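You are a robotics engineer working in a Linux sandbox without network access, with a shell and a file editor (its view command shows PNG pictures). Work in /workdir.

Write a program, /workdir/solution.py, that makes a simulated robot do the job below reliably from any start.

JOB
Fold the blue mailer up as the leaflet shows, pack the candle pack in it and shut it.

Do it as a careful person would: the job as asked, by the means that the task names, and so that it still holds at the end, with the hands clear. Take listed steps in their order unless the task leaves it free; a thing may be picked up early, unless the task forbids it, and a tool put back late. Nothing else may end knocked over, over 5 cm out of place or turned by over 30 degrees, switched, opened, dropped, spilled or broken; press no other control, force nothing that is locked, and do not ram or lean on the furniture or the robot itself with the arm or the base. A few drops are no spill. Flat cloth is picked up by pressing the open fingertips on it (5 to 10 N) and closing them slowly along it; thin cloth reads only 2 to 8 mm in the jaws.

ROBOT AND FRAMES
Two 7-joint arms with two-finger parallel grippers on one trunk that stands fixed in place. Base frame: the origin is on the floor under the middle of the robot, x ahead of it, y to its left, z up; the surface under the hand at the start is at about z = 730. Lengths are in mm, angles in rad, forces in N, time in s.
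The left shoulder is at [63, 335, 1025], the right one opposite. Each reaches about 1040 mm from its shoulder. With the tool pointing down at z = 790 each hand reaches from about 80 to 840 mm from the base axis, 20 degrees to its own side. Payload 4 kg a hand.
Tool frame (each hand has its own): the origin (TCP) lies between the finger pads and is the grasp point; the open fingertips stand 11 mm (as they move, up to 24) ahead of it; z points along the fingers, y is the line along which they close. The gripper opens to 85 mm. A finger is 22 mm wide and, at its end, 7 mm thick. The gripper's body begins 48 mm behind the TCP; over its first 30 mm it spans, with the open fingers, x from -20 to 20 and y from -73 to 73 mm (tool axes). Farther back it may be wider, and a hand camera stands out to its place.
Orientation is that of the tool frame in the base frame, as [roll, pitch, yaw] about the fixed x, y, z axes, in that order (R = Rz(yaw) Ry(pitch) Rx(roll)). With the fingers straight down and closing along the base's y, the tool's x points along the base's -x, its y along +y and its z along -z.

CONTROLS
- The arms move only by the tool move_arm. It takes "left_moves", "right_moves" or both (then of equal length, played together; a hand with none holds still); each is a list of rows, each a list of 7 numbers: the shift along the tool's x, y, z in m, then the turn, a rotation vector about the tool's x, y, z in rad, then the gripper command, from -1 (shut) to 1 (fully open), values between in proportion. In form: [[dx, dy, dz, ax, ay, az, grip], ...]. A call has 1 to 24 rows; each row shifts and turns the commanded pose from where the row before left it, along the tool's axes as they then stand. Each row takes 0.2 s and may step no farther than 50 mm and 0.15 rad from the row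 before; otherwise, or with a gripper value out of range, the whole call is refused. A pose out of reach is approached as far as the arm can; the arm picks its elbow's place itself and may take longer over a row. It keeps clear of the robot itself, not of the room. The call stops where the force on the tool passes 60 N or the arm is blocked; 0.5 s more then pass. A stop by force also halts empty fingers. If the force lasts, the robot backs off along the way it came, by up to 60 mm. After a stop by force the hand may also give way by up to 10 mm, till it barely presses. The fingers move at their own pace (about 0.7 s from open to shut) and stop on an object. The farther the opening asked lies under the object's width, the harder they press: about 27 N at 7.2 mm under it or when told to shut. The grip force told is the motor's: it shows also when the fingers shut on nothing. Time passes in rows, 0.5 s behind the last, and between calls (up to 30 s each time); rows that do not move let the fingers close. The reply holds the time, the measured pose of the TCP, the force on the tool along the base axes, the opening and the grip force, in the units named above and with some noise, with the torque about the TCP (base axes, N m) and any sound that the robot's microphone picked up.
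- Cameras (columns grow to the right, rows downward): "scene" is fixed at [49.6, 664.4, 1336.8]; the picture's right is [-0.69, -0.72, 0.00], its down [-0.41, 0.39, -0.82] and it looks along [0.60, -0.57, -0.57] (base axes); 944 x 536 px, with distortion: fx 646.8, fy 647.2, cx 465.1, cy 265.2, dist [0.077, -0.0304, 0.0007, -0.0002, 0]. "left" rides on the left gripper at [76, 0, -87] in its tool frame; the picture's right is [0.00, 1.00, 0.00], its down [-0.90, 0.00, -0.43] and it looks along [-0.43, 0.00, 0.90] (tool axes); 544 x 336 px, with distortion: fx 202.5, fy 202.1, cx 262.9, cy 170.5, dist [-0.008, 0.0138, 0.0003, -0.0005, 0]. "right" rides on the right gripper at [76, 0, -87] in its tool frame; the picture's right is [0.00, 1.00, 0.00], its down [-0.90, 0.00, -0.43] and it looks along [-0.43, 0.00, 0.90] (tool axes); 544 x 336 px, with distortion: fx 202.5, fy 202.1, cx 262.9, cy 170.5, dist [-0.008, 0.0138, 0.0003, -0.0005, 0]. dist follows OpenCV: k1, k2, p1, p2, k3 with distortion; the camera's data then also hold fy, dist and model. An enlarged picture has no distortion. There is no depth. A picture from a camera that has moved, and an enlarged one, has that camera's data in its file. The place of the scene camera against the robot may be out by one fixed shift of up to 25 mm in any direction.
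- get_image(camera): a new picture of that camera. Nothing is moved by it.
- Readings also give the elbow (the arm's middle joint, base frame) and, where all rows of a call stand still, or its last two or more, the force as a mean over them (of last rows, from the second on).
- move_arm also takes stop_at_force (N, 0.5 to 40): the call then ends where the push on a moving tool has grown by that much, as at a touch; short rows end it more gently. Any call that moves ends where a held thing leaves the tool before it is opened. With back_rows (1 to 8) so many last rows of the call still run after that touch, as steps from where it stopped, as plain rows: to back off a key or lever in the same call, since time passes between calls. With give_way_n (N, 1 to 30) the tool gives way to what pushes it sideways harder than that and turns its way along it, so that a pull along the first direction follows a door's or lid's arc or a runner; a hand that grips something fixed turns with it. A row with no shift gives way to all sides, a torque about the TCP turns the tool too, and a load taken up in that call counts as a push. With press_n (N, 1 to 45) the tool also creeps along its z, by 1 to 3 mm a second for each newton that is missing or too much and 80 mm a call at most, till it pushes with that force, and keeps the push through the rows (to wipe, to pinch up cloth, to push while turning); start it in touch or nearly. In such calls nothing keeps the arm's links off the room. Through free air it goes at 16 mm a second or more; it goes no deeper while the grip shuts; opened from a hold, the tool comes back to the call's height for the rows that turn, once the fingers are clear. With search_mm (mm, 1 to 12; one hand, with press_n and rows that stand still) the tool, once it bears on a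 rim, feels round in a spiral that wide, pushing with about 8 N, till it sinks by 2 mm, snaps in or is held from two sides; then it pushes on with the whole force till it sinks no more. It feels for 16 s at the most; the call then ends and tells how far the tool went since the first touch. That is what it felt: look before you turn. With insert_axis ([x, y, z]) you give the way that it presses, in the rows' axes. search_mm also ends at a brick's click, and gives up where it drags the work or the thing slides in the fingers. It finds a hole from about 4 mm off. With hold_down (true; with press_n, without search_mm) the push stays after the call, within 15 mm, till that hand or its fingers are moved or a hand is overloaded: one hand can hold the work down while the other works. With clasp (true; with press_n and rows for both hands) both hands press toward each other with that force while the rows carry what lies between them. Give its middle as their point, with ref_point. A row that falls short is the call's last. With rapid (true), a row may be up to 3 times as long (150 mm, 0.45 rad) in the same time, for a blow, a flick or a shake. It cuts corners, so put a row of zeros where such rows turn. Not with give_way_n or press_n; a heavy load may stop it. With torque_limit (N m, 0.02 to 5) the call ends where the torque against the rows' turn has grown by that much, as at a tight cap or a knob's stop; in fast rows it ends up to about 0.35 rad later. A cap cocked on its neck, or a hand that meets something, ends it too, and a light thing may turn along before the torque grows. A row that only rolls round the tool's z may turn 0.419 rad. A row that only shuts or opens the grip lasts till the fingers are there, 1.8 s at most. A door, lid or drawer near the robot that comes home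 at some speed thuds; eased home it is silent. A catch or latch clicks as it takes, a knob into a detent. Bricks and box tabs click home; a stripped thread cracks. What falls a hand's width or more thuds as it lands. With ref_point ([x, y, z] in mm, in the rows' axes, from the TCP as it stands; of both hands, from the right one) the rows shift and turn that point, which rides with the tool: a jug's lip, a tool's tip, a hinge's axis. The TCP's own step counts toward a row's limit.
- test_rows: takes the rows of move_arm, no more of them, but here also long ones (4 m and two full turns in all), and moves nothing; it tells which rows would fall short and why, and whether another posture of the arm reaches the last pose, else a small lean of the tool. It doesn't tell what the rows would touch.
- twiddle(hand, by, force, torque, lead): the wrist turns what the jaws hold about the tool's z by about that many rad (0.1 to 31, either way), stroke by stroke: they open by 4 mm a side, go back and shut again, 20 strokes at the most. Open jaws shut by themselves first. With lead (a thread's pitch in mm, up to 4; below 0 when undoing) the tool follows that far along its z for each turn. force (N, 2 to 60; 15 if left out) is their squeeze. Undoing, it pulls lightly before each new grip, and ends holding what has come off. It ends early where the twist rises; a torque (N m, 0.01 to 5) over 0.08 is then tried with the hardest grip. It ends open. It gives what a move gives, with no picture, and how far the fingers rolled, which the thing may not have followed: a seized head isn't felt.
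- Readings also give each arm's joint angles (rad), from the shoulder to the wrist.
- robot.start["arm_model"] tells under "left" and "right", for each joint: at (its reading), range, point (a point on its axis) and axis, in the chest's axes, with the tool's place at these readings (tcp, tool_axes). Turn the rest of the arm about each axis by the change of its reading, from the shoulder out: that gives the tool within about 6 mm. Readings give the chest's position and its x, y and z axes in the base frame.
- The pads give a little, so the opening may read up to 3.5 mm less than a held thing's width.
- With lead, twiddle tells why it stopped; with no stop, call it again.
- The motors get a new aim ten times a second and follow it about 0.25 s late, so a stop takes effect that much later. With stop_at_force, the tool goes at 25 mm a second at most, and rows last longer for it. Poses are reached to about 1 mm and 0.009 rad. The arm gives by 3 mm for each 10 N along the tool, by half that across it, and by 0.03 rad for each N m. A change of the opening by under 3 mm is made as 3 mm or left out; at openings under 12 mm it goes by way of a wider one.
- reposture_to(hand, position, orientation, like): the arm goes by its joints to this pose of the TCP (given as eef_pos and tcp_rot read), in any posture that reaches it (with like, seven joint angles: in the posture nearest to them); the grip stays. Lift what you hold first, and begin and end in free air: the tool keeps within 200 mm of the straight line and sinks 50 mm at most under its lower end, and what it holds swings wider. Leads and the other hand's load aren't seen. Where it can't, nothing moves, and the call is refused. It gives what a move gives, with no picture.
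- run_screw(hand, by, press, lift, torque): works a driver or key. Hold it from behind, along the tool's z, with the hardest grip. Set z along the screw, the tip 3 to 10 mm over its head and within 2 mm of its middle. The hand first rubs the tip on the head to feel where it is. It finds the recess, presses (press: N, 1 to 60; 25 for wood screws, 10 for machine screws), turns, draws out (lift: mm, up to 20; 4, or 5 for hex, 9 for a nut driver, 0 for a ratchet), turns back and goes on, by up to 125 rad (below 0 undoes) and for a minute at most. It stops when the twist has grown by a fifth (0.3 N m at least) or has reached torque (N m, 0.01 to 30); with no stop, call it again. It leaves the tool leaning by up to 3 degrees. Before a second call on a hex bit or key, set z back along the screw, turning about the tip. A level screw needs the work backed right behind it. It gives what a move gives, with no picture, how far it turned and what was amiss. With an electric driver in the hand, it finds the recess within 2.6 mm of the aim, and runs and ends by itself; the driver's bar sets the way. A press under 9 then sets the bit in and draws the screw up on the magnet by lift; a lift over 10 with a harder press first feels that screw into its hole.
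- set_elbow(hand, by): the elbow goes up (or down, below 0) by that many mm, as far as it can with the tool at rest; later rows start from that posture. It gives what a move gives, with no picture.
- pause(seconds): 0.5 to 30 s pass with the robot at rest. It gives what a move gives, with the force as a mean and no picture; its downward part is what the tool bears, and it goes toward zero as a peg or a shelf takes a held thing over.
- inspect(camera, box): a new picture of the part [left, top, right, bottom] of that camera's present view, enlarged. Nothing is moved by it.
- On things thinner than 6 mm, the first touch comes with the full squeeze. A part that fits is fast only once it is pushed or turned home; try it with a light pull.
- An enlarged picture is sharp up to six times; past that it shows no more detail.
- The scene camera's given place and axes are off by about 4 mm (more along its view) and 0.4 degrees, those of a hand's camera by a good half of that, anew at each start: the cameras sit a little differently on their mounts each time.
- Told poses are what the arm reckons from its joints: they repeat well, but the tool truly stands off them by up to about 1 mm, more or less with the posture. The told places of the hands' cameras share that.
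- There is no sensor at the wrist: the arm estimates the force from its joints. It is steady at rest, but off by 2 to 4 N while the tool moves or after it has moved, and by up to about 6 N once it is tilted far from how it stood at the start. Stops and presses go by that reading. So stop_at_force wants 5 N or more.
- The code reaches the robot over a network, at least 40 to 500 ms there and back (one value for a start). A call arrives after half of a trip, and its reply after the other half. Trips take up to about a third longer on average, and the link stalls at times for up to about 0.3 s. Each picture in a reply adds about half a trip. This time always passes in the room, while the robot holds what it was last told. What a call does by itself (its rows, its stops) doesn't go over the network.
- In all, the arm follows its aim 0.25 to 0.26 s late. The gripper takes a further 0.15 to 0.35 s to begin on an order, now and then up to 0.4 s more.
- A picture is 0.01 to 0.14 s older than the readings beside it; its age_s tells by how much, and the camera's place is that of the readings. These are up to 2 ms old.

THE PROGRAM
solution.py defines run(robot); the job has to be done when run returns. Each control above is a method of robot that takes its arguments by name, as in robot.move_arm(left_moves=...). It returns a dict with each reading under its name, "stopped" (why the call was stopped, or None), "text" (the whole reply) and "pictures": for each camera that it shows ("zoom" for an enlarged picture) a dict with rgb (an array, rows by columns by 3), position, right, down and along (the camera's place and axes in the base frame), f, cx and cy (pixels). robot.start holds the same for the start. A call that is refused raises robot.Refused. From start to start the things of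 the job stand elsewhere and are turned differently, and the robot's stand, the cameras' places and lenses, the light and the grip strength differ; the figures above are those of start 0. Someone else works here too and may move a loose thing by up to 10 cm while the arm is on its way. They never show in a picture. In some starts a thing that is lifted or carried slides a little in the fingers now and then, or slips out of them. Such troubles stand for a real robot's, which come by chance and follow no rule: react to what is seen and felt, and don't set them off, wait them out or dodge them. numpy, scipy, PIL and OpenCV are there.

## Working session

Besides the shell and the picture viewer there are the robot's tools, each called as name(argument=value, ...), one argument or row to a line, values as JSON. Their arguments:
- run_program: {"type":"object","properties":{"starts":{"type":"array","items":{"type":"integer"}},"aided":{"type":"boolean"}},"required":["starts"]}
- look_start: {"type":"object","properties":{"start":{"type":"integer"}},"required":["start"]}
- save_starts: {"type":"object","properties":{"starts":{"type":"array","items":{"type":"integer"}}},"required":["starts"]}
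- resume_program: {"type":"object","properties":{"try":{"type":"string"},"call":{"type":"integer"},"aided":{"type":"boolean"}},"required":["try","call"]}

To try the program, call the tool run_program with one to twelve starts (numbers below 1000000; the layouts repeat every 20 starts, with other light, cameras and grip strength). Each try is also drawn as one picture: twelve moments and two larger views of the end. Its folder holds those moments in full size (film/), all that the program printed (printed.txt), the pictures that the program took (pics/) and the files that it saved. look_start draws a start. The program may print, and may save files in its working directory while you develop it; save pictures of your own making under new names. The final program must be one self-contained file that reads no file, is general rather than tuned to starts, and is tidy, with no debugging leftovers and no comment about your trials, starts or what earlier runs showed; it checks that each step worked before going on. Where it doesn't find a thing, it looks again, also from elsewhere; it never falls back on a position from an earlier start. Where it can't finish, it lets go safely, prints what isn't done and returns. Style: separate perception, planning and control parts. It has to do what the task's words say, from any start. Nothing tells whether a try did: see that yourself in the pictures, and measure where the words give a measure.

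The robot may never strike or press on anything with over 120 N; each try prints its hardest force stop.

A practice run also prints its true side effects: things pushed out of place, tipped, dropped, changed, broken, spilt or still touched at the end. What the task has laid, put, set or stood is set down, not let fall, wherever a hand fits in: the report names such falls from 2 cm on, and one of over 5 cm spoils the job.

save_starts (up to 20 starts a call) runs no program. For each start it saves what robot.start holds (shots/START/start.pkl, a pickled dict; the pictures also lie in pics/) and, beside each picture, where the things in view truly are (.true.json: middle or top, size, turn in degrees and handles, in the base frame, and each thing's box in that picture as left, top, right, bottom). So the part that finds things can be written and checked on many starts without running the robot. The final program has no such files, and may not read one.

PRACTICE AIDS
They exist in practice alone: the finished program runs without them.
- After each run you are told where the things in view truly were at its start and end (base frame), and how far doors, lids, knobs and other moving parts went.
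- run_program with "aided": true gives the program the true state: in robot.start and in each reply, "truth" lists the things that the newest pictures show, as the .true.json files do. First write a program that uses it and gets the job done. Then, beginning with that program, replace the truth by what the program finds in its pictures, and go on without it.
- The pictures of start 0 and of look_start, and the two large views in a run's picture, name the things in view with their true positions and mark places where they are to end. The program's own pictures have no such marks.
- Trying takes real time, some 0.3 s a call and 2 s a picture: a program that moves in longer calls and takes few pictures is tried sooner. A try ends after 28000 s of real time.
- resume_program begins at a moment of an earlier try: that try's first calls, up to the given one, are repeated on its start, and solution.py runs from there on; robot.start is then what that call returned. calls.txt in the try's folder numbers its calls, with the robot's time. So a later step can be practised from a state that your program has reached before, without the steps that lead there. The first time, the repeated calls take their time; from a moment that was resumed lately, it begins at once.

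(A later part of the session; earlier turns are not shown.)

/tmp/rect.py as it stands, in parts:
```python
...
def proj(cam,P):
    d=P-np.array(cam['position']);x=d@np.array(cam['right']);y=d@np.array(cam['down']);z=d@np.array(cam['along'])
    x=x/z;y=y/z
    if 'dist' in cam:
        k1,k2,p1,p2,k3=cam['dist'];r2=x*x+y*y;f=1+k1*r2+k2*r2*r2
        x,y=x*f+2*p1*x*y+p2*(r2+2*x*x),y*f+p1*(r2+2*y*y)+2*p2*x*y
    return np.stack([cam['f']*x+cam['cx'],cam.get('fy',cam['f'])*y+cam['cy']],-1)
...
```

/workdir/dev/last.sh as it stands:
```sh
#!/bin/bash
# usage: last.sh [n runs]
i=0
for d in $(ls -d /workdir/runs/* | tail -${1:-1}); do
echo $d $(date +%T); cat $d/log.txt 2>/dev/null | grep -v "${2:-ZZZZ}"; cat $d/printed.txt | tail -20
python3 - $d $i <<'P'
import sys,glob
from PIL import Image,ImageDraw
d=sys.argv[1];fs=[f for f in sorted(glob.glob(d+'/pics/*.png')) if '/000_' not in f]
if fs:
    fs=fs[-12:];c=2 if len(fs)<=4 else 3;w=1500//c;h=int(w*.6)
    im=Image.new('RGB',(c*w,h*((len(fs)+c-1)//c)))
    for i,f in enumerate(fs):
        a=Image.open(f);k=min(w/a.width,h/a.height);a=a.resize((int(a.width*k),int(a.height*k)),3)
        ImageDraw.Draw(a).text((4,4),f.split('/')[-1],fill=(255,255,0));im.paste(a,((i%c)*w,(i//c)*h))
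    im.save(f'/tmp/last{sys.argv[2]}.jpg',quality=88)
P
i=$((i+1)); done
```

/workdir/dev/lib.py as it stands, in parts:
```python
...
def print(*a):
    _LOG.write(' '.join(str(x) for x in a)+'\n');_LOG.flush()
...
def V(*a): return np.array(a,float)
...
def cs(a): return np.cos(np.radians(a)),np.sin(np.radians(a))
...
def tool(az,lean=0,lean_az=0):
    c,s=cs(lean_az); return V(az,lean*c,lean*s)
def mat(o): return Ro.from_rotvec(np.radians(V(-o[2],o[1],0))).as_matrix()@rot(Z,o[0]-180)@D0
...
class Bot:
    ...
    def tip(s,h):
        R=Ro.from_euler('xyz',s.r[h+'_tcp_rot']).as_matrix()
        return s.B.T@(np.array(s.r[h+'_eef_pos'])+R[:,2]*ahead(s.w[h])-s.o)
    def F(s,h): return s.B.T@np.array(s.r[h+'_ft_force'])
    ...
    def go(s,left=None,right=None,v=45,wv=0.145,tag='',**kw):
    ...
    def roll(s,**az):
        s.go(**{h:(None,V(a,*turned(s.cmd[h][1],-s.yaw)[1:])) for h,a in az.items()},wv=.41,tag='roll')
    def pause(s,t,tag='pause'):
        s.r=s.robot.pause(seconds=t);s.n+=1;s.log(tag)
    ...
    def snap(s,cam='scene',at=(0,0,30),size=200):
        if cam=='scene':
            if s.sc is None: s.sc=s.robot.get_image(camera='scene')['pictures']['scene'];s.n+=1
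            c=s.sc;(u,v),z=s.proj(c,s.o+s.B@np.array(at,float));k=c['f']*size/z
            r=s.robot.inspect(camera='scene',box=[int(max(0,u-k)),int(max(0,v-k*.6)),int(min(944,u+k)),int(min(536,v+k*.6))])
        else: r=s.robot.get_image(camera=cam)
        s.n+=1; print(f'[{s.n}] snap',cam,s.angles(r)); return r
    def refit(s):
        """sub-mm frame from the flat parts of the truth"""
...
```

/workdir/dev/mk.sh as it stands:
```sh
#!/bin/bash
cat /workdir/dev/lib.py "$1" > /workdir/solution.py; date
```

View /workdir/start0/pics/000_scene.png

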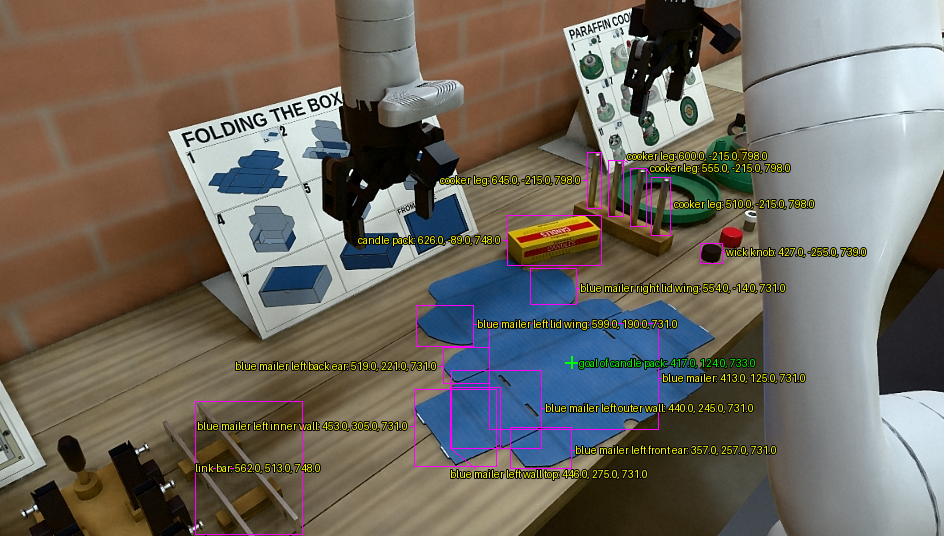

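```bash
cd /workdir && cat > dev/e7.py <<'E'
def ang(b,n='front wall'): return ([t['now'] for t in b.r['truth'] if t['name'].endswith(n)]+[None])[0]
def run(robot):
    b=Bot(robot); b.refit()
    mode={502:'step',338:'cont',428:'press'}[int(b.r['left_eef_pos'][0])]
    b.roll(left=180,right=0)
    b.go(left=((-25,-70,60),None,85),right=((35,0,30),tool(0,35,15),0))
    b.go(right=((35,0,-5),),v=15);b.snap(at=(0,-80,0),size=100)
    b.log=lambda *a:None
    def Q(i,z,lean=3): return (V(-25,-111+i+42.5*cs(lean)[0],z+49.5*cs(lean)[1]),tool(180,lean,-90),85)
    def rep(tag,lean=3): print(tag,'at',(b.tip('left')-Q(0,0,lean)[0])[1:],'fw',ang(b),'F',b.F('left')[1:],'hold',b.F('right')[1:],b.r['stopped'] or '')
    def start(i,z0,lean=3):
        b.go(left=[Q(-6,12,lean),Q(-6,9,lean)],v=20);print('moved',b.refit())
        b.go(left=[Q(-3,z0+2,lean),Q(-2,z0,lean),Q(0,z0,lean),Q(i/2,z0,lean),Q(i,z0,lean)],v=20);rep(f'start i={i} z0={z0} lean={lean}',lean)
    if mode=='step':
        for i,k in ((2.5,.3),(5,.3)):
            start(i,-.6);b.pause(1);rep('paused')
            for z in (0,.7,1.5,2.5,3.5,5,7,9): b.go(left=Q(i+k*(z+.6),z));rep(f'  z={z}')
            b.pause(2);rep('paused')
    if mode=='cont':
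        for i,k,v,lean in ((2,.3,2,3),(2,.3,10,3),(2,.6,2,3),(2,.6,10,3),(4,.3,2,3),(4,.3,10,3),(1,1,2,3),(1,1,10,3),(3,.5,4,10),(3,.5,4,20)):
            start(i,-.6,lean);b.go(left=Q(i+k*9,8.4,lean),v=v);rep(f'  k={k} v={v}',lean)
    if mode=='press':
        for n,v in ((8,2),(8,5),(14,2),(14,5),(5,2)):
            start(1,-.6)
            ax=mat(b.cmd['left'][1]).T@b.B@Y
            try:
                b.go(left=[Q(1,-.6)]*3,press_n=n,insert_axis=[float(a) for a in ax]);rep(f'  pressed {n}');print(b.r['text'][-300:])
                p=b.tip('left');b.go(left=(p+V(0,0,9),),v=v,press_n=n,insert_axis=[float(a) for a in ax]);rep(f'  n={n} v={v}')
            except robot.Refused as e: print('refused',e);break
    b.go(left=[Q(-8,12),Q(-8,50)],right=((35,0,40),))
E
dev/mk.sh dev/e7.py
```

```text
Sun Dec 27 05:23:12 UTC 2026
```

run_program(
  starts=[4,44,84],
  aided=true,
)

```text
start 4: the program ran to its end; ended at 40 s after 29 calls; force stops 0; side effects: none; picture: runs/011_start4/film.png
truly, at the start (base frame, mm): blue mailer middle [478.0, 100.0, 731.0], turned -66.0 degrees; candle pack middle [644.0, -190.0, 748.0], turned -6.0 degrees; blue mailer inside top [482.0, 102.0, 733.0], turned -66.0 degrees; cooker leg middle [510.0, -315.0, 798.0], turned -90.0 degrees; cooker leg middle [555.0, -315.0, 798.0], turned -90.0 degrees; cooker leg middle [600.0, -315.0, 798.0], turned -90.0 degrees; cooker leg middle [645.0, -315.0, 798.0], turned -90.0 degrees; blue mailer right inner wall middle [554.0, -68.0, 731.0], turned to 0.0 degrees (shut 90.0, open 0.0); blue mailer right wall top middle [541.0, -41.0, 731.0], turned to 0.0 degrees (shut 90.0, open 0.0); blue mailer right front ear middle [451.0, -41.0, 731.0], turned to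 -0.0 degrees (shut 90.0, open 0.0); blue mailer right outer wall middle [529.0, -13.0, 731.0], turned to -0.0 degrees (shut 90.0, open 0.0); blue mailer left back ear middle [506.0, 241.0, 731.0], turned to 0.0 degrees (shut 90.0, open 0.0); wick knob middle [427.0, -355.0, 739.0], turned 90.0 degrees; blue mailer left outer wall middle [428.0, 213.0, 731.0], turned to -0.0 degrees (shut 90.0, open 0.0); blue mailer back wall middle [555.0, 134.0, 731.0], turned to -0.0 degrees (shut 90.0, open 0.0); blue mailer left wall top middle [416.0, 241.0, 731.0], turned to 0.0 degrees (shut 90.0, open 0.0)
truly, at the end (base frame, mm): blue mailer middle [482.0, 102.0, 732.0], turned -67.0 degrees; candle pack middle [644.0, -190.0, 748.0], turned -6.0 degrees; blue mailer inside top [485.0, 103.0, 733.0], turned -67.0 degrees; blue mailer front wall middle [404.0, 69.0, 732.0], turned to -0.1 degrees (shut 90.0, open 0.0); blue mailer right outer wall middle [529.0, -12.0, 732.0], turned to 0.0 degrees (shut 90.0, open 0.0); blue mailer back wall middle [559.0, 134.0, 732.0], turned to 0.0 degrees (shut 90.0, open 0.0); blue mailer left front ear middle [360.0, 178.0, 732.0], turned to 0.0 degrees (shut 90.0, open 0.0); blue mailer right back ear middle [603.0, 26.0, 732.0], turned to 0.0 degrees (shut 90.0, open 0.0); blue mailer right wall top middle [541.0, -41.0, 732.0], turned to -0.0 degrees (shut 90.0, open 0.0); blue mailer right front ear middle [451.0, -38.0, 732.0], turned to 0.0 degrees (shut 90.0, open 0.0); blue mailer left outer wall middle [434.0, 216.0, 732.0], turned to 0.1 degrees (shut 90.0, open 0.0); blue mailer right inner wall middle [553.0, -68.0, 732.0], turned to -0.0 degrees (shut 90.0, open 0.0); blue mailer left wall top middle [422.0, 244.0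, 732.0], turned to -0.0 degrees (shut 90.0, open 0.0); blue mailer lid middle [635.0, 166.0, 732.0], turned to 0.0 degrees (shut 90.0, open 0.0); blue mailer right lid wing middle [677.0, 70.0, 732.0], turned to 0.0 degrees (shut 90.0, open 0.0); blue mailer left inner wall middle [410.0, 272.0, 732.0], turned to -0.0 degrees (shut 90.0, open 0.0)
truly, parts that move: blue mailer right inner wall turns from 90 (shut) to 0 (open) degrees: 0 at the start, 0 to 0 on the way, -0 at the end; blue mailer right wall top turns from 90 (shut) to 0 (open) degrees: 0 at the start, 0 to 0 on the way, -0 at the end; blue mailer right front ear turns from 90 (shut) to 0 (open) degrees: -0 at the start, -0 to -0 on the way, 0 at the end; blue mailer right outer wall turns from 90 (shut) to 0 (open) degrees: -0 at the start, -0 to 0.1 on the way, 0 at the end; blue mailer left back ear turns from 90 (shut) to 0 (open) degrees: 0 at the start, 0 to 0 on the way, 0 at the end; blue mailer left outer wall turns from 90 (shut) to 0 (open) degrees: -0 at the start, -0 to 0.1 on the way, 0.1 at the end; blue mailer back wall turns from 90 (shut) to 0 (open) degrees: -0 at the start, -0 to -0 on the way, 0 at the end; blue mailer left wall top turns from 90 (shut) to 0 (open) degrees: 0 at the start, 0 to 0 on the way, -0 at the end

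start 44: the program ran to its end; ended at 51 s after 35 calls; force stops 0; side effects: none; picture: runs/011_start44/film.png
truly, at the start (base frame, mm): blue mailer middle [478.0, 100.0, 731.0], turned -66.0 degrees; candle pack middle [644.0, -190.0, 748.0], turned -6.0 degrees; blue mailer inside top [482.0, 102.0, 733.0], turned -66.0 degrees; blue mailer left front ear middle [355.0, 174.0, 731.0], turned to -0.0 degrees (shut 90.0, open 0.0); blue mailer left outer wall middle [428.0, 213.0, 731.0], turned to -0.0 degrees (shut 90.0, open 0.0); blue mailer left wall top middle [416.0, 241.0, 731.0], turned to 0.0 degrees (shut 90.0, open 0.0); blue mailer front wall middle [402.0, 66.0, 731.0], turned to 0.0 degrees (shut 90.0, open 0.0); blue mailer left inner wall middle [403.0, 269.0, 731.0], turned to 0.0 degrees (shut 90.0, open 0.0); cooker leg middle [510.0, -315.0, 798.0], turned -90.0 degrees; blue mailer right front ear middle [451.0, -41.0, 731.0], turned to -0.0 degrees (shut 90.0, open 0.0); cooker leg middle [555.0, -315.0, 798.0], turned -90.0 degrees; blue mailer right inner wall middle [554.0, -68.0, 731.0], turned to 0.0 degrees (shut 90.0, open 0.0); blue mailer left back ear middle [506.0, 241.0, 731.0], turned to 0.0 degrees (shut 90.0, open 0.0); blue mailer right wall top middle [541.0, -41.0, 731.0], turned to 0.0 degrees (shut 90.0, open 0.0); cooker leg middle [600.0, -315.0, 798.0], turned -90.0 degrees; blue mailer right outer wall middle [529.0, -13.0, 731.0], turned to -0.0 degrees (shut 90.0, open 0.0)
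truly, at the end (base frame, mm): blue mailer middle [484.0, 103.0, 732.0], turned -69.0 degrees; candle pack middle [644.0, -190.0, 748.0], turned -6.0 degrees; blue mailer inside top [488.0, 105.0, 733.0], turned -69.0 degrees; blue mailer front wall middle [406.0, 74.0, 732.0], turned to 0.0 degrees (shut 90.0, open 0.0); blue mailer right outer wall middle [527.0, -12.0, 732.0], turned to 0.1 degrees (shut 90.0, open 0.0); blue mailer back wall middle [563.0, 133.0, 732.0], turned to 0.0 degrees (shut 90.0, open 0.0); blue mailer left front ear middle [365.0, 184.0, 732.0], turned to 0.0 degrees (shut 90.0, open 0.0); blue mailer right back ear middle [603.0, 23.0, 732.0], turned to 0.0 degrees (shut 90.0, open 0.0); blue mailer right wall top middle [538.0, -41.0, 732.0], turned to -0.0 degrees (shut 90.0, open 0.0); blue mailer right front ear middle [448.0, -35.0, 732.0], turned to 0.0 degrees (shut 90.0, open 0.0); blue mailer left outer wall middle [441.0, 219.0, 732.0], turned to 0.0 degrees (shut 90.0, open 0.0); blue mailer right inner wall middle [549.0, -69.0, 732.0], turned to -0.0 degrees (shut 90.0, open 0.0); blue mailer left wall top middle [430.0, 248.0, 732.0], turned to -0.0 degrees (shut 90.0, open 0.0); blue mailer lid middle [640.0, 162.0, 732.0], turned to -0.0 degrees (shut 90.0, open 0.0); blue mailer right lid wing middle [678.0, 65.0, 732.0], turned to 0.0 degrees (shut 90.0, open 0.0); blue mailer left inner wall middle [419.0, 276.0, 732.0], turned to -0.0 degrees (shut 90.0, open 0.0)
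truly, parts that move: blue mailer left front ear turns from 90 (shut) to 0 (open) degrees: -0 at the start, -0 to -0 on the way, 0 at the end; blue mailer left outer wall turns from 90 (shut) to 0 (open) degrees: -0 at the start, -0 to 0.1 on the way, 0 at the end; blue mailer left wall top turns from 90 (shut) to 0 (open) degrees: 0 at the start, 0 to 0 on the way, -0 at the end; blue mailer front wall turns from 90 (shut) to 0 (open) degrees: 0 at the start, 0 to 8.2 on the way, 0 at the end; blue mailer left inner wall turns from 90 (shut) to 0 (open) degrees: 0 at the start, 0 to 0 on the way, -0 at the end; blue mailer right front ear turns from 90 (shut) to 0 (open) degrees: -0 at the start, -0 to -0 on the way, 0 at the end; blue mailer right inner wall turns from 90 (shut) to 0 (open) degrees: 0 at the start, 0 to 0 on the way, -0 at the end; blue mailer left back ear turns from 90 (shut) to 0 (open) degrees: 0 at the start, 0 to 0 on the way, 0 at the end

start 84: the program ran to its end; ended at 39 s after 25 calls; force stops 0; side effects: none; picture: runs/011_start84/film.png
truly, at the start (base frame, mm): blue mailer middle [478.0, 100.0, 731.0], turned -66.0 degrees; candle pack middle [644.0, -190.0, 748.0], turned -6.0 degrees; blue mailer inside top [482.0, 102.0, 733.0], turned -66.0 degrees; cooker leg middle [510.0, -315.0, 798.0], turned -90.0 degrees; cooker leg middle [555.0, -315.0, 798.0], turned -90.0 degrees; cooker leg middle [600.0, -315.0, 798.0], turned -90.0 degrees; cooker leg middle [645.0, -315.0, 798.0], turned -90.0 degrees; blue mailer right inner wall middle [554.0, -68.0, 731.0], turned to 0.0 degrees (shut 90.0, open 0.0); blue mailer right wall top middle [541.0, -41.0, 731.0], turned to 0.0 degrees (shut 90.0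, open 0.0); blue mailer left outer wall middle [428.0, 213.0, 731.0], turned to -0.0 degrees (shut 90.0, open 0.0); blue mailer right front ear middle [451.0, -41.0, 731.0], turned to -0.0 degrees (shut 90.0, open 0.0); blue mailer left front ear middle [355.0, 174.0, 731.0], turned to -0.0 degrees (shut 90.0, open 0.0); blue mailer left wall top middle [416.0, 241.0, 731.0], turned to 0.0 degrees (shut 90.0, open 0.0); blue mailer right outer wall middle [529.0, -13.0, 731.0], turned to -0.0 degrees (shut 90.0, open 0.0); blue mailer left inner wall middle [403.0, 269.0, 731.0], turned to 0.0 degrees (shut 90.0, open 0.0); wick knob middle [427.0, -355.0, 739.0], turned 90.0 degrees
truly, at the end (base frame, mm): blue mailer middle [484.0, 103.0, 732.0], turned -69.0 degrees; candle pack middle [644.0, -190.0, 748.0], turned -6.0 degrees; blue mailer inside top [488.0, 104.0, 733.0], turned -69.0 degrees; blue mailer front wall middle [406.0, 72.0, 732.0], turned to 0.3 degrees (shut 90.0, open 0.0); blue mailer right outer wall middle [529.0, -12.0, 732.0], turned to 0.2 degrees (shut 90.0, open 0.0); blue mailer back wall middle [563.0, 133.0, 731.0], turned to -0.0 degrees (shut 90.0, open 0.0); blue mailer left front ear middle [365.0, 182.0, 732.0], turned to 0.0 degrees (shut 90.0, open 0.0); blue mailer right back ear middle [604.0, 23.0, 732.0], turned to 0.0 degrees (shut 90.0, open 0.0); blue mailer right wall top middle [541.0, -41.0, 732.0], turned to -0.0 degrees (shut 90.0, open 0.0); blue mailer right front ear middle [450.0, -37.0, 732.0], turned to 0.0 degrees (shut 90.0, open 0.0); blue mailer left outer wall middle [439.0, 218.0, 732.0], turned to 0.1 degrees (shut 90.0, open 0.0); blue mailer right inner wall middle [552.0, -69.0, 732.0], turned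 to -0.0 degrees (shut 90.0, open 0.0); blue mailer left wall top middle [428.0, 246.0, 732.0], turned to -0.0 degrees (shut 90.0, open 0.0); blue mailer lid middle [639.0, 163.0, 732.0], turned to 0.0 degrees (shut 90.0, open 0.0); blue mailer right lid wing middle [679.0, 66.0, 732.0], turned to 0.0 degrees (shut 90.0, open 0.0); blue mailer left inner wall middle [417.0, 274.0, 732.0], turned to -0.0 degrees (shut 90.0, open 0.0)
truly, parts that move: blue mailer right inner wall turns from 90 (shut) to 0 (open) degrees: 0 at the start, 0 to 0 on the way, -0 at the end; blue mailer right wall top turns from 90 (shut) to 0 (open) degrees: 0 at the start, 0 to 0 on the way, -0 at the end; blue mailer left outer wall turns from 90 (shut) to 0 (open) degrees: -0 at the start, -0 to 0.2 on the way, 0.1 at the end; blue mailer right front ear turns from 90 (shut) to 0 (open) degrees: -0 at the start, -0 to -0 on the way, 0 at the end; blue mailer left front ear turns from 90 (shut) to 0 (open) degrees: -0 at the start, -0 to -0 on the way, 0 at the end; blue mailer left wall top turns from 90 (shut) to 0 (open) degrees: 0 at the start, 0 to 0 on the way, -0 at the end; blue mailer right outer wall turns from 90 (shut) to 0 (open) degrees: -0 at the start, -0 to 0.2 on the way, 0.2 at the end; blue mailer left inner wall turns from 90 (shut) to 0 (open) degrees: 0 at the start, 0 to 0 on the way, -0 at the end
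```

```bash
cd /workdir && dev/last.sh 3
```

```text
/workdir/runs/011_start4 05:26:47
[1] roll t=4.4 L(-86.7,65.5,323.2) F(0.3,-0.5,0.1) w85.2 R(263.6,-75.7,265.1) F(2.3,0.4,-1.0) w85.2 -> bm=(0,0,0,-66,0) cp=(332,33,16,-6,0)
[2]  t=6.7 L(-25.2,-70.3,59.9) F(0.5,-0.8,1.2) w85.2 R(34.2,-0.3,30.2) F(1.9,-2.2,0.4) 
[3]  t=8.1 R(34.6,0.3,8.4) F(3.1,-8.4,22.0) 
[4] snap scene 
moved [-0.   0.1  0. ]
start i=2.5 z0=-0.6 lean=3 at [ 0.6 -0.3] fw 0.0 F [-5.5  2.3] hold [-7.8 21.9] 
paused at [ 0.7 -0.3] fw 0.0 F [-5.3  2.2] hold [-7.5 22.1] 
  z=0 at [ 1.5 -0.1] fw 0.0 F [-4.6  1.6] hold [-7.  22.1] 
  z=0.7 at [1.4 0.3] fw 0.6 F [-4.5  0.9] hold [-7.  21.9] 
  z=1.5 at [1.6 0.8] fw 1.1 F [-5.6  1.4] hold [-6.8 22.1] 
  z=2.5 at [1.8 1.6] fw 1.7 F [-5.9  1.4] hold [-6.4 21.8] 
  z=3.5 at [2.2 3.1] fw 3.3 F [-5.8 -2.2] hold [-6.  21.7] 
  z=5 at [2.3 4.4] fw 4.7 F [-4.8 -2.7] hold [-5.7 21.5] 
  z=7 at [2.7 6.3] fw 6.5 F [-5.3 -3.3] hold [-5.4 21.9] 
  z=9 at [5.6 9.5] fw 0.2 F [-0.5  0.9] hold [-5.4 21.8] 
paused at [5.4 9.4] fw 0.2 F [-0.6  1. ] hold [-5.3 21.4] 
moved [-0.5  1.9 -0.6]
start i=5 z0=-0.6 lean=3 at [ 1.3 -0.8] fw 0.0 F [-8.8  0.5] hold [-3.4 20.3] 
paused at [ 1.4 -0.9] fw 0.0 F [-8.6  0.1] hold [-3.4 20.6] 
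  z=0 at [ 1.5 -0.8] fw 0.1 F [-8.1 -1. ] hold [-3.3 20.7] 
  z=0.7 at [ 1.6 -0.7] fw 0.1 F [-8.1 -1.2] hold [-3.3 20.4] 
  z=1.5 at [2.1 0.7] fw 1.2 F [-7.7 -0.6] hold [-2.6 20.2] 
  z=2.5 at [2.2 1.6] fw 2.2 F [-8.7 -1.2] hold [-2.4 20.4] 
  z=3.5 at [2.3 2.3] fw 2.9 F [-8.5 -1.5] hold [-2.2 20.1] 
  z=5 at [2.7 4. ] fw 4.8 F [-7.3 -1.5] hold [-2.2 20. ] 
  z=7 at [3.4 5.9] fw 6.6 F [-9.1 -2.5] hold [-1.4 19.6] 
  z=9 at [3.7 7.5] fw 8.3 F [-6.3 -3. ] hold [-1.5 19.9] 
paused at [3.8 7.9] fw 8.7 F [-6.3 -3.2] hold [-1.2 19.8] 
/workdir/runs/011_start44 05:26:47
[1] roll t=5.0 L(-116.8,-101.4,276.8) F(-0.4,-2.3,-0.9) w85.2 R(195.3,-128.8,303.5) F(-1.3,1.0,0.1) w85.2 -> bm=(0,0,0,-66,0) cp=(332,33,16,-6,0)
[2]  t=7.4 L(-25.4,-70.3,59.2) F(0.1,-3.3,-0.7) w85.2 R(35.0,-0.2,30.3) F(-1.6,-0.9,0.8) 
[3]  t=8.6 R(35.2,0.5,7.9) F(0.4,-7.7,23.0) -> bm=(0,1,0,-66,0)
[4] snap scene 
moved [ 0.1  0.5 -0. ]
start i=2 z0=-0.6 lean=3 at [ 0.1 -0.5] fw 0.0 F [-5.7  0.2] hold [-7. 23.] 
  k=0.3 v=2 at [3.9 8.6] fw 0.7 F [-2.5 -2. ] hold [-5.3 22.3] 
moved [-0.2  1.5 -0.3]
start i=2 z0=-0.6 lean=3 at [ 0.1 -0.1] fw 0.7 F [-5.5 -0.8] hold [-4.9 22.4] 
  k=0.3 v=10 at [4.3 8.2] fw 0.2 F [-4.5 -0.1] hold [-3.3 20.9] 
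moved [-0.1  1.3 -0.5]
start i=2 z0=-0.6 lean=3 at [ 0.1 -0.2] fw 0.3 F [-5.2 -1.1] hold [-3.2 21. ] 
  k=0.6 v=2 at [2.9 6.8] fw 7.4 F [-8.6 -3.2] hold [-0.5 20.1] 
moved [-0.2  1.8 -0.8]
start i=2 z0=-0.6 lean=3 at [ 0.2 -0.3] fw 0.1 F [-5.4 -2.1] hold [-0.5 20.4] 
  k=0.6 v=10 at [2.2 6.9] fw 7.3 F [-8.6 -5.1] hold [ 0.7 19.6] 
moved [-0.   1.1 -0.5]
start i=4 z0=-0.6 lean=3 at [ 0.2 -0.6] fw 0.1 F [-7.2 -2.2] hold [ 0.8 20. ] 
  k=0.3 v=2 at [1.8 7. ] fw 7.9 F [-9.2 -3.9] hold [ 1.5 19.6] 
moved [-0.1  0.7 -0.4]
start i=4 z0=-0.6 lean=3 at [ 0.1 -0.2] fw 0.0 F [-8.2 -0.4] hold [ 1.3 19.7] 
  k=0.3 v=10 at [1.  7.6] fw 8.2 F [-10.3  -3.4] hold [ 1.5 19.5] 
moved [-0.1  0.1 -0.1]
start i=1 z0=-0.6 lean=3 at [-0.4 -0.6] fw 0.0 F [-3.9  1.1] hold [ 1.4 19.7] 
  k=1 v=2 at [2.3 6.9] fw 7.6 F [-13.3  -2.1] hold [ 2.8 18.6] 
moved [-0.1  1.2 -0.5]
start i=1 z0=-0.6 lean=3 at [-0.1 -0.2] fw 0.0 F [-4.4 -0.6] hold [ 2.6 19. ] 
  k=1 v=10 at [1.5 7.2] fw 8.0 F [-14.4  -1.9] hold [ 3.2 18.5] 
moved [-0.1  0.4 -0.2]
start i=3 z0=-0.6 lean=10 at [1.3 1.3] fw 0.0 F [-5.2  1.9] hold [ 2.9 18.7] 
  k=0.5 v=4 at [7.  9.4] fw 0.0 F [-3.  -0.4] hold [ 2.9 18.9] 
moved [-0.  -0.1 -0. ]
start i=3 z0=-0.6 lean=20 at [2.3 0.8] fw 0.0 F [-5.3  1.2] hold [ 2.8 18.8] 
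  k=0.5 v=4 at [6.9 9.4] fw 0.0 F [-4.3 -1.5] hold [ 2.8 19. ] 
/workdir/runs/011_start84 05:26:47
[1] roll t=5.5 L(-82.3,-17.8,330.9) F(0.1,0.9,0.1) w85.1 R(271.3,-83.7,296.9) F(0.7,1.9,0.3) w85.1 -> bm=(0,0,-1,-66,0) cp=(332,33,16,-6,0)
[2]  t=8.1 L(-25.2,-70.4,60.3) F(-1.5,0.4,1.7) w85.1 R(35.4,-0.2,29.5) F(0.2,-0.3,1.3) 
[3]  t=9.3 R(35.6,0.3,7.9) F(2.1,-5.6,24.8) -> bm=(0,1,-1,-66,0)
[4] snap scene 
moved [-0.1  0.6  0. ]
start i=1 z0=-0.6 lean=3 at [ 0.3 -0.5] fw 0.1 F [-2.   0.6] hold [-5.4 24.9] 
  pressed 8 at [ 2.2 -0.5] fw 0.0 F [-5.6  1. ] hold [-2.7 23.7] 
r_force: 11.0
right_joint angles: [0.768, 1.197, 0.766, 1.229, -1.278, 1.499, -0.918]
right_elbow: [348.3, -62.0, 1175.1]
left joints allow a turn about the tool's z of: [6.283, -1.571]
chest position: [-0.6, -0.2, 1024.9]
chest axes: [[1.0, 0.0, 0.0005], [0.0, 1.0, 0.0001], [-0.0005, -0.0001, 1.0]]
  n=8 v=2 at [4.8 7.3] fw 7.5 F [-5.2 -1.9] hold [-0.4 23.1] 
moved [-0.2  3.4 -1. ]
start i=1 z0=-0.6 lean=3 at [3.  2.2] fw 0.0 F [-3.   2.9] hold [-0.2 23.1] 
  pressed 8 at [7.2 2.3] fw 0.0 F [-4.1  6.3] hold [ 0.1 23.1] 
r_force: 10.5
right_joint angles: [0.768, 1.196, 0.766, 1.229, -1.279, 1.497, -0.916]
right_elbow: [348.3, -62.0, 1175.1]
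left joints allow a turn about the tool's z of: [6.283, -1.571]
chest position: [-0.5, -0.2, 1024.9]
chest axes: [[1.0, 0.0, 0.0005], [0.0, 1.0, 0.0001], [-0.0005, -0.0001, 1.0]]
  n=8 v=5 at [11.4 10.1] fw 0.0 F [-2.4  0.8] hold [-0.2 23.3] 
moved [0. 0. 0.]
start i=1 z0=-0.6 lean=3 at [-0.  -0.4] fw 0.0 F [-1.1  0.4] hold [-0.1 23.1] 
  pressed 14 at [ 3.8 -1. ] fw 0.0 F [-9.8  2.1] hold [ 3.5 21.2] 
r_force: 11.2
right_joint angles: [0.768, 1.196, 0.766, 1.229, -1.281, 1.492, -0.915]
right_elbow: [348.3, -62.0, 1175.1]
left joints allow a turn about the tool's z of: [6.283, -1.571]
chest position: [-0.6, -0.2, 1024.9]
chest axes: [[1.0, 0.0, 0.0005], [0.0, 1.0, 0.0001], [-0.0005, -0.0001, 1.0]]
  n=14 v=2 at [6.1 6.5] fw 7.7 F [-12.5  -1.7] hold [ 5.5 20.6] 
moved [ 0.5  4.2 -1.6]
start i=1 z0=-0.6 lean=3 at [7.4 2.7] fw 0.0 F [-1.7  5.7] hold [ 5.3 20.7] 
  pressed 14 at [18.8  2.7] fw 0.0 F [-2.1  3.6] hold [ 5.3 20.9] 
per_force: 11.2
right_joint angles: [0.768, 1.196, 0.766, 1.229, -1.283, 1.492, -0.915]
right_elbow: [348.3, -62.0, 1175.1]
left joints allow a turn about the tool's z of: [0.0, -1.571]
chest position: [-0.4, -0.2, 1024.9]
chest axes: [[1.0, 0.0, 0.0003], [0.0, 1.0, 0.0001], [-0.0003, -0.0001, 1.0]]
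  n=14 v=5 at [27.8 10.7] fw 0.0 F [0.9 1. ] hold [ 5.2 21.1] 
moved [0. 0. 0.]
start i=1 z0=-0.6 lean=3 at [ 0.2 -0.5] fw 0.0 F [-1.5  1.1] hold [ 5.  21.1] 
  pressed 5 at [ 0.4 -0.7] fw 0.0 F [-6.   1.7] hold [ 5.2 21. ] 
r_force: 11.1
right_joint angles: [0.768, 1.196, 0.766, 1.229, -1.283, 1.492, -0.915]
right_elbow: [348.3, -62.0, 1175.1]
left joints allow a turn about the tool's z of: [6.283, -1.571]
chest position: [-0.4, -0.2, 1024.9]
chest axes: [[1.0, 0.0, 0.0004], [0.0, 1.0, 0.0001], [-0.0004, -0.0001, 1.0]]
  n=5 v=2 at [3. 9.] fw 0.3 F [0.3 0.8] hold [ 5.  21.1] 
```

```bash
cd /workdir
python3 - <<'P'
from PIL import Image
a=Image.open('/workdir/runs/011_start4/film.png');print(a.size)
import glob;print(glob.glob('/workdir/runs/011_start4/film/*'))
ims=[Image.open(f'/workdir/shots/{n}/pics/000_scene.png').convert('RGB') for n in (0,4,5,11)] if False else None
print(glob.glob('/workdir/shots/4/pics/*'))
import pickle;s=pickle.load(open('/workdir/shots/4/start.pkl','rb'));print(s.keys())
P
```

```text
(1280, 1000)
['/workdir/runs/011_start4/film/11_40s.png', '/workdir/runs/011_start4/film/02_7s.png', '/workdir/runs/011_start4/film/05_19s.png', '/workdir/runs/011_start4/film/09_36s.png', '/workdir/runs/011_start4/film/00_0s.png', '/workdir/runs/011_start4/film/07_25s.png', '/workdir/runs/011_start4/film/08_30s.png', '/workdir/runs/011_start4/film/01_7s.png', '/workdir/runs/011_start4/film/04_19s.png', '/workdir/runs/011_start4/film/10_36s.png', '/workdir/runs/011_start4/film/06_25s.png', '/workdir/runs/011_start4/film/03_13s.png']
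['/workdir/shots/4/pics/000_scene.png', '/workdir/shots/4/pics/000_left.json', '/workdir/shots/4/pics/000_left.png', '/workdir/shots/4/pics/000_scene.json', '/workdir/shots/4/pics/000_scene.true.json', '/workdir/shots/4/pics/000_right.true.json', '/workdir/shots/4/pics/000_right.png', '/workdir/shots/4/pics/000_left.true.json', '/workdir/shots/4/pics/000_right.json']
dict_keys(['stopped', 'text', 'time', 'left_eef_pos', 'left_tcp_rot', 'left_ft_force', 'left_torque', 'left_opening', 'left_gripper_force', 'left_joint angles', 'left_elbow', 'right_eef_pos', 'right_tcp_rot', 'right_ft_force', 'right_torque', 'right_opening', 'right_gripper_force', 'right_joint angles', 'right_elbow', 'chest position', 'chest axes', 'pictures', 'arm_model'])
```

View /workdir/runs/011_start4/film.png

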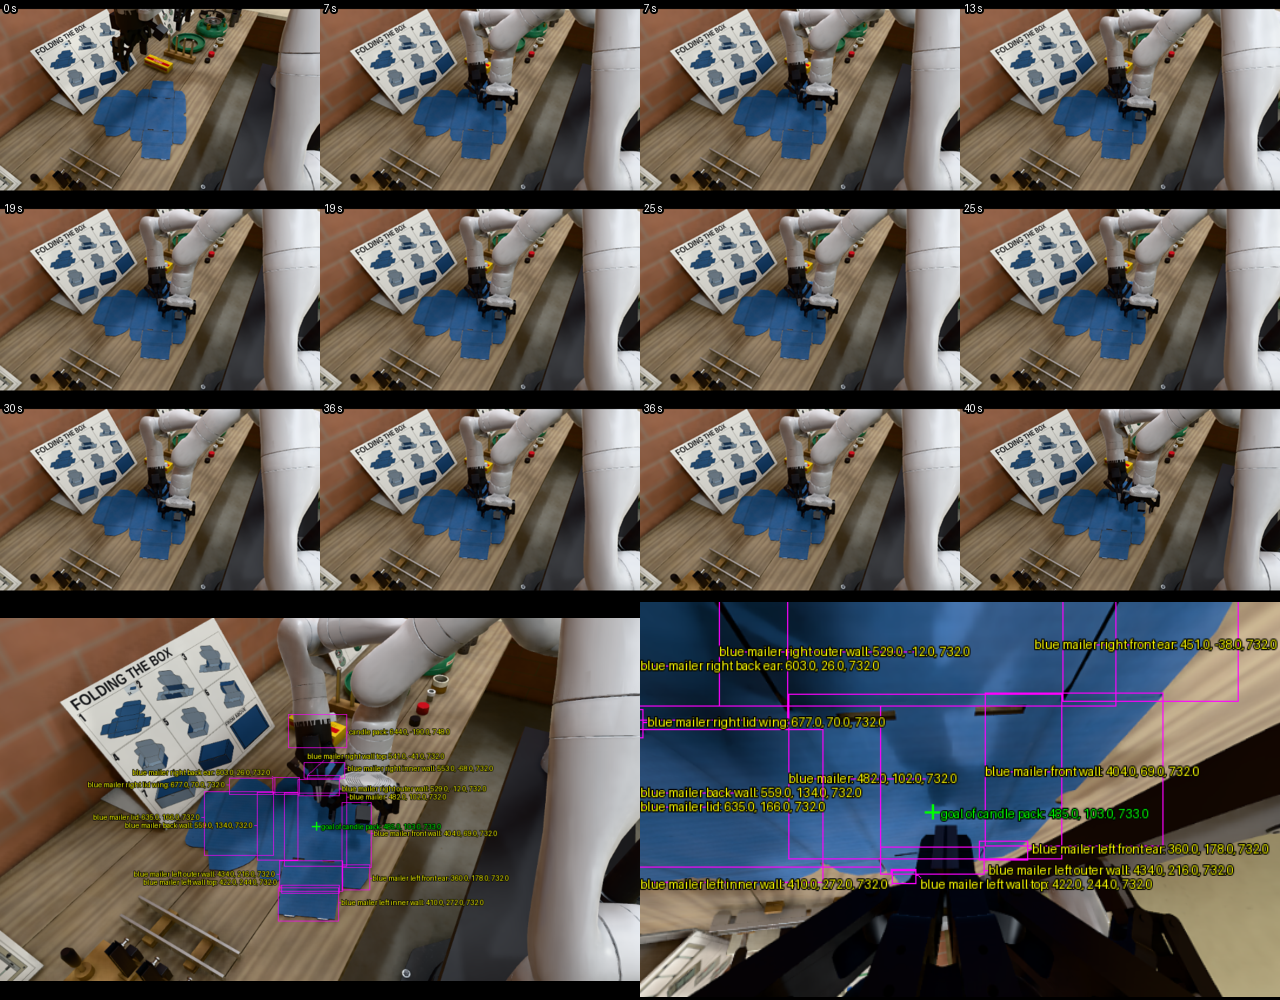

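```bash
cd /workdir && cat > /tmp/g.py <<'P'
import sys,pickle,json,numpy as np,cv2
sys.path.insert(0,'/tmp')
from rect import proj
from scipy.spatial.transform import Rotation as Ro
from PIL import Image
out=[]
for n in list(range(20))+[24,44,64,84,104,124,35,55,75]:
    s=pickle.load(open(f'shots/{n}/start.pkl','rb'));cam=json.load(open(f'shots/{n}/pics/000_scene.json'));im=s['pictures']['scene']['rgb']
    for h in('left','right'):
        p=np.array(s[h+'_eef_pos']);R=Ro.from_euler('xyz',s[h+'_tcp_rot']).as_matrix()
        v=p-np.array(cam['position']);v/=np.linalg.norm(v)
        a,b=np.meshgrid(np.arange(-130,130,.7),np.arange(-230,40,.7))
        uv=proj(cam,p+a[...,None]*R[:,0]+b[...,None]*R[:,2]).astype(np.float32)
        ok=((uv[...,0]>0)&(uv[...,0]<944)&(uv[...,1]>0)&(uv[...,1]<536)).mean()
        sc=abs(v@R[:,1])
        if ok>.85:
            o=cv2.remap(im,uv[...,0],uv[...,1],cv2.INTER_CUBIC);o=(255*(o/255.)**.6).astype(np.uint8)
            for z in range(-200,41,50): cv2.line(o,(0,int((z+230)/.7)),(20,int((z+230)/.7)),(255,255,0));cv2.putText(o,str(z),(20,int((z+230)/.7)),0,.4,(255,255,0))
            for x in range(-100,101,50): cv2.line(o,(int((x+130)/.7),0),(int((x+130)/.7),20),(255,255,0));cv2.putText(o,str(x),(int((x+130)/.7),30),0,.4,(255,255,0))
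            cv2.putText(o,f'{n}{h} {sc:.2f}',(200,370),0,.5,(255,0,0));out.append((sc,o))
out.sort(key=lambda t:-t[0]);print([round(o[0],2) for o in out])
ims=[o[1] for o in out[:8]]
while len(ims)<8: ims.append(ims[0]*0)
Image.fromarray(np.vstack([np.hstack(ims[:4]),np.hstack(ims[4:])])).save('/tmp/g.jpg',quality=88)
P
python3 /tmp/g.py
```

```text
[np.float64(0.82), np.float64(0.81), np.float64(0.81), np.float64(0.8), np.float64(0.78), np.float64(0.77), np.float64(0.76), np.float64(0.75), np.float64(0.74), np.float64(0.73), np.float64(0.73), np.float64(0.72), np.float64(0.7), np.float64(0.67), np.float64(0.66), np.float64(0.65), np.float64(0.64), np.float64(0.61), np.float64(0.61), np.float64(0.6), np.float64(0.51), np.float64(0.51), np.float64(0.5), np.float64(0.49), np.float64(0.47), np.float64(0.37), np.float64(0.34), np.float64(0.31), np.float64(0.3), np.float64(0.3), np.float64(0.29), np.float64(0.26), np.float64(0.23)]
```

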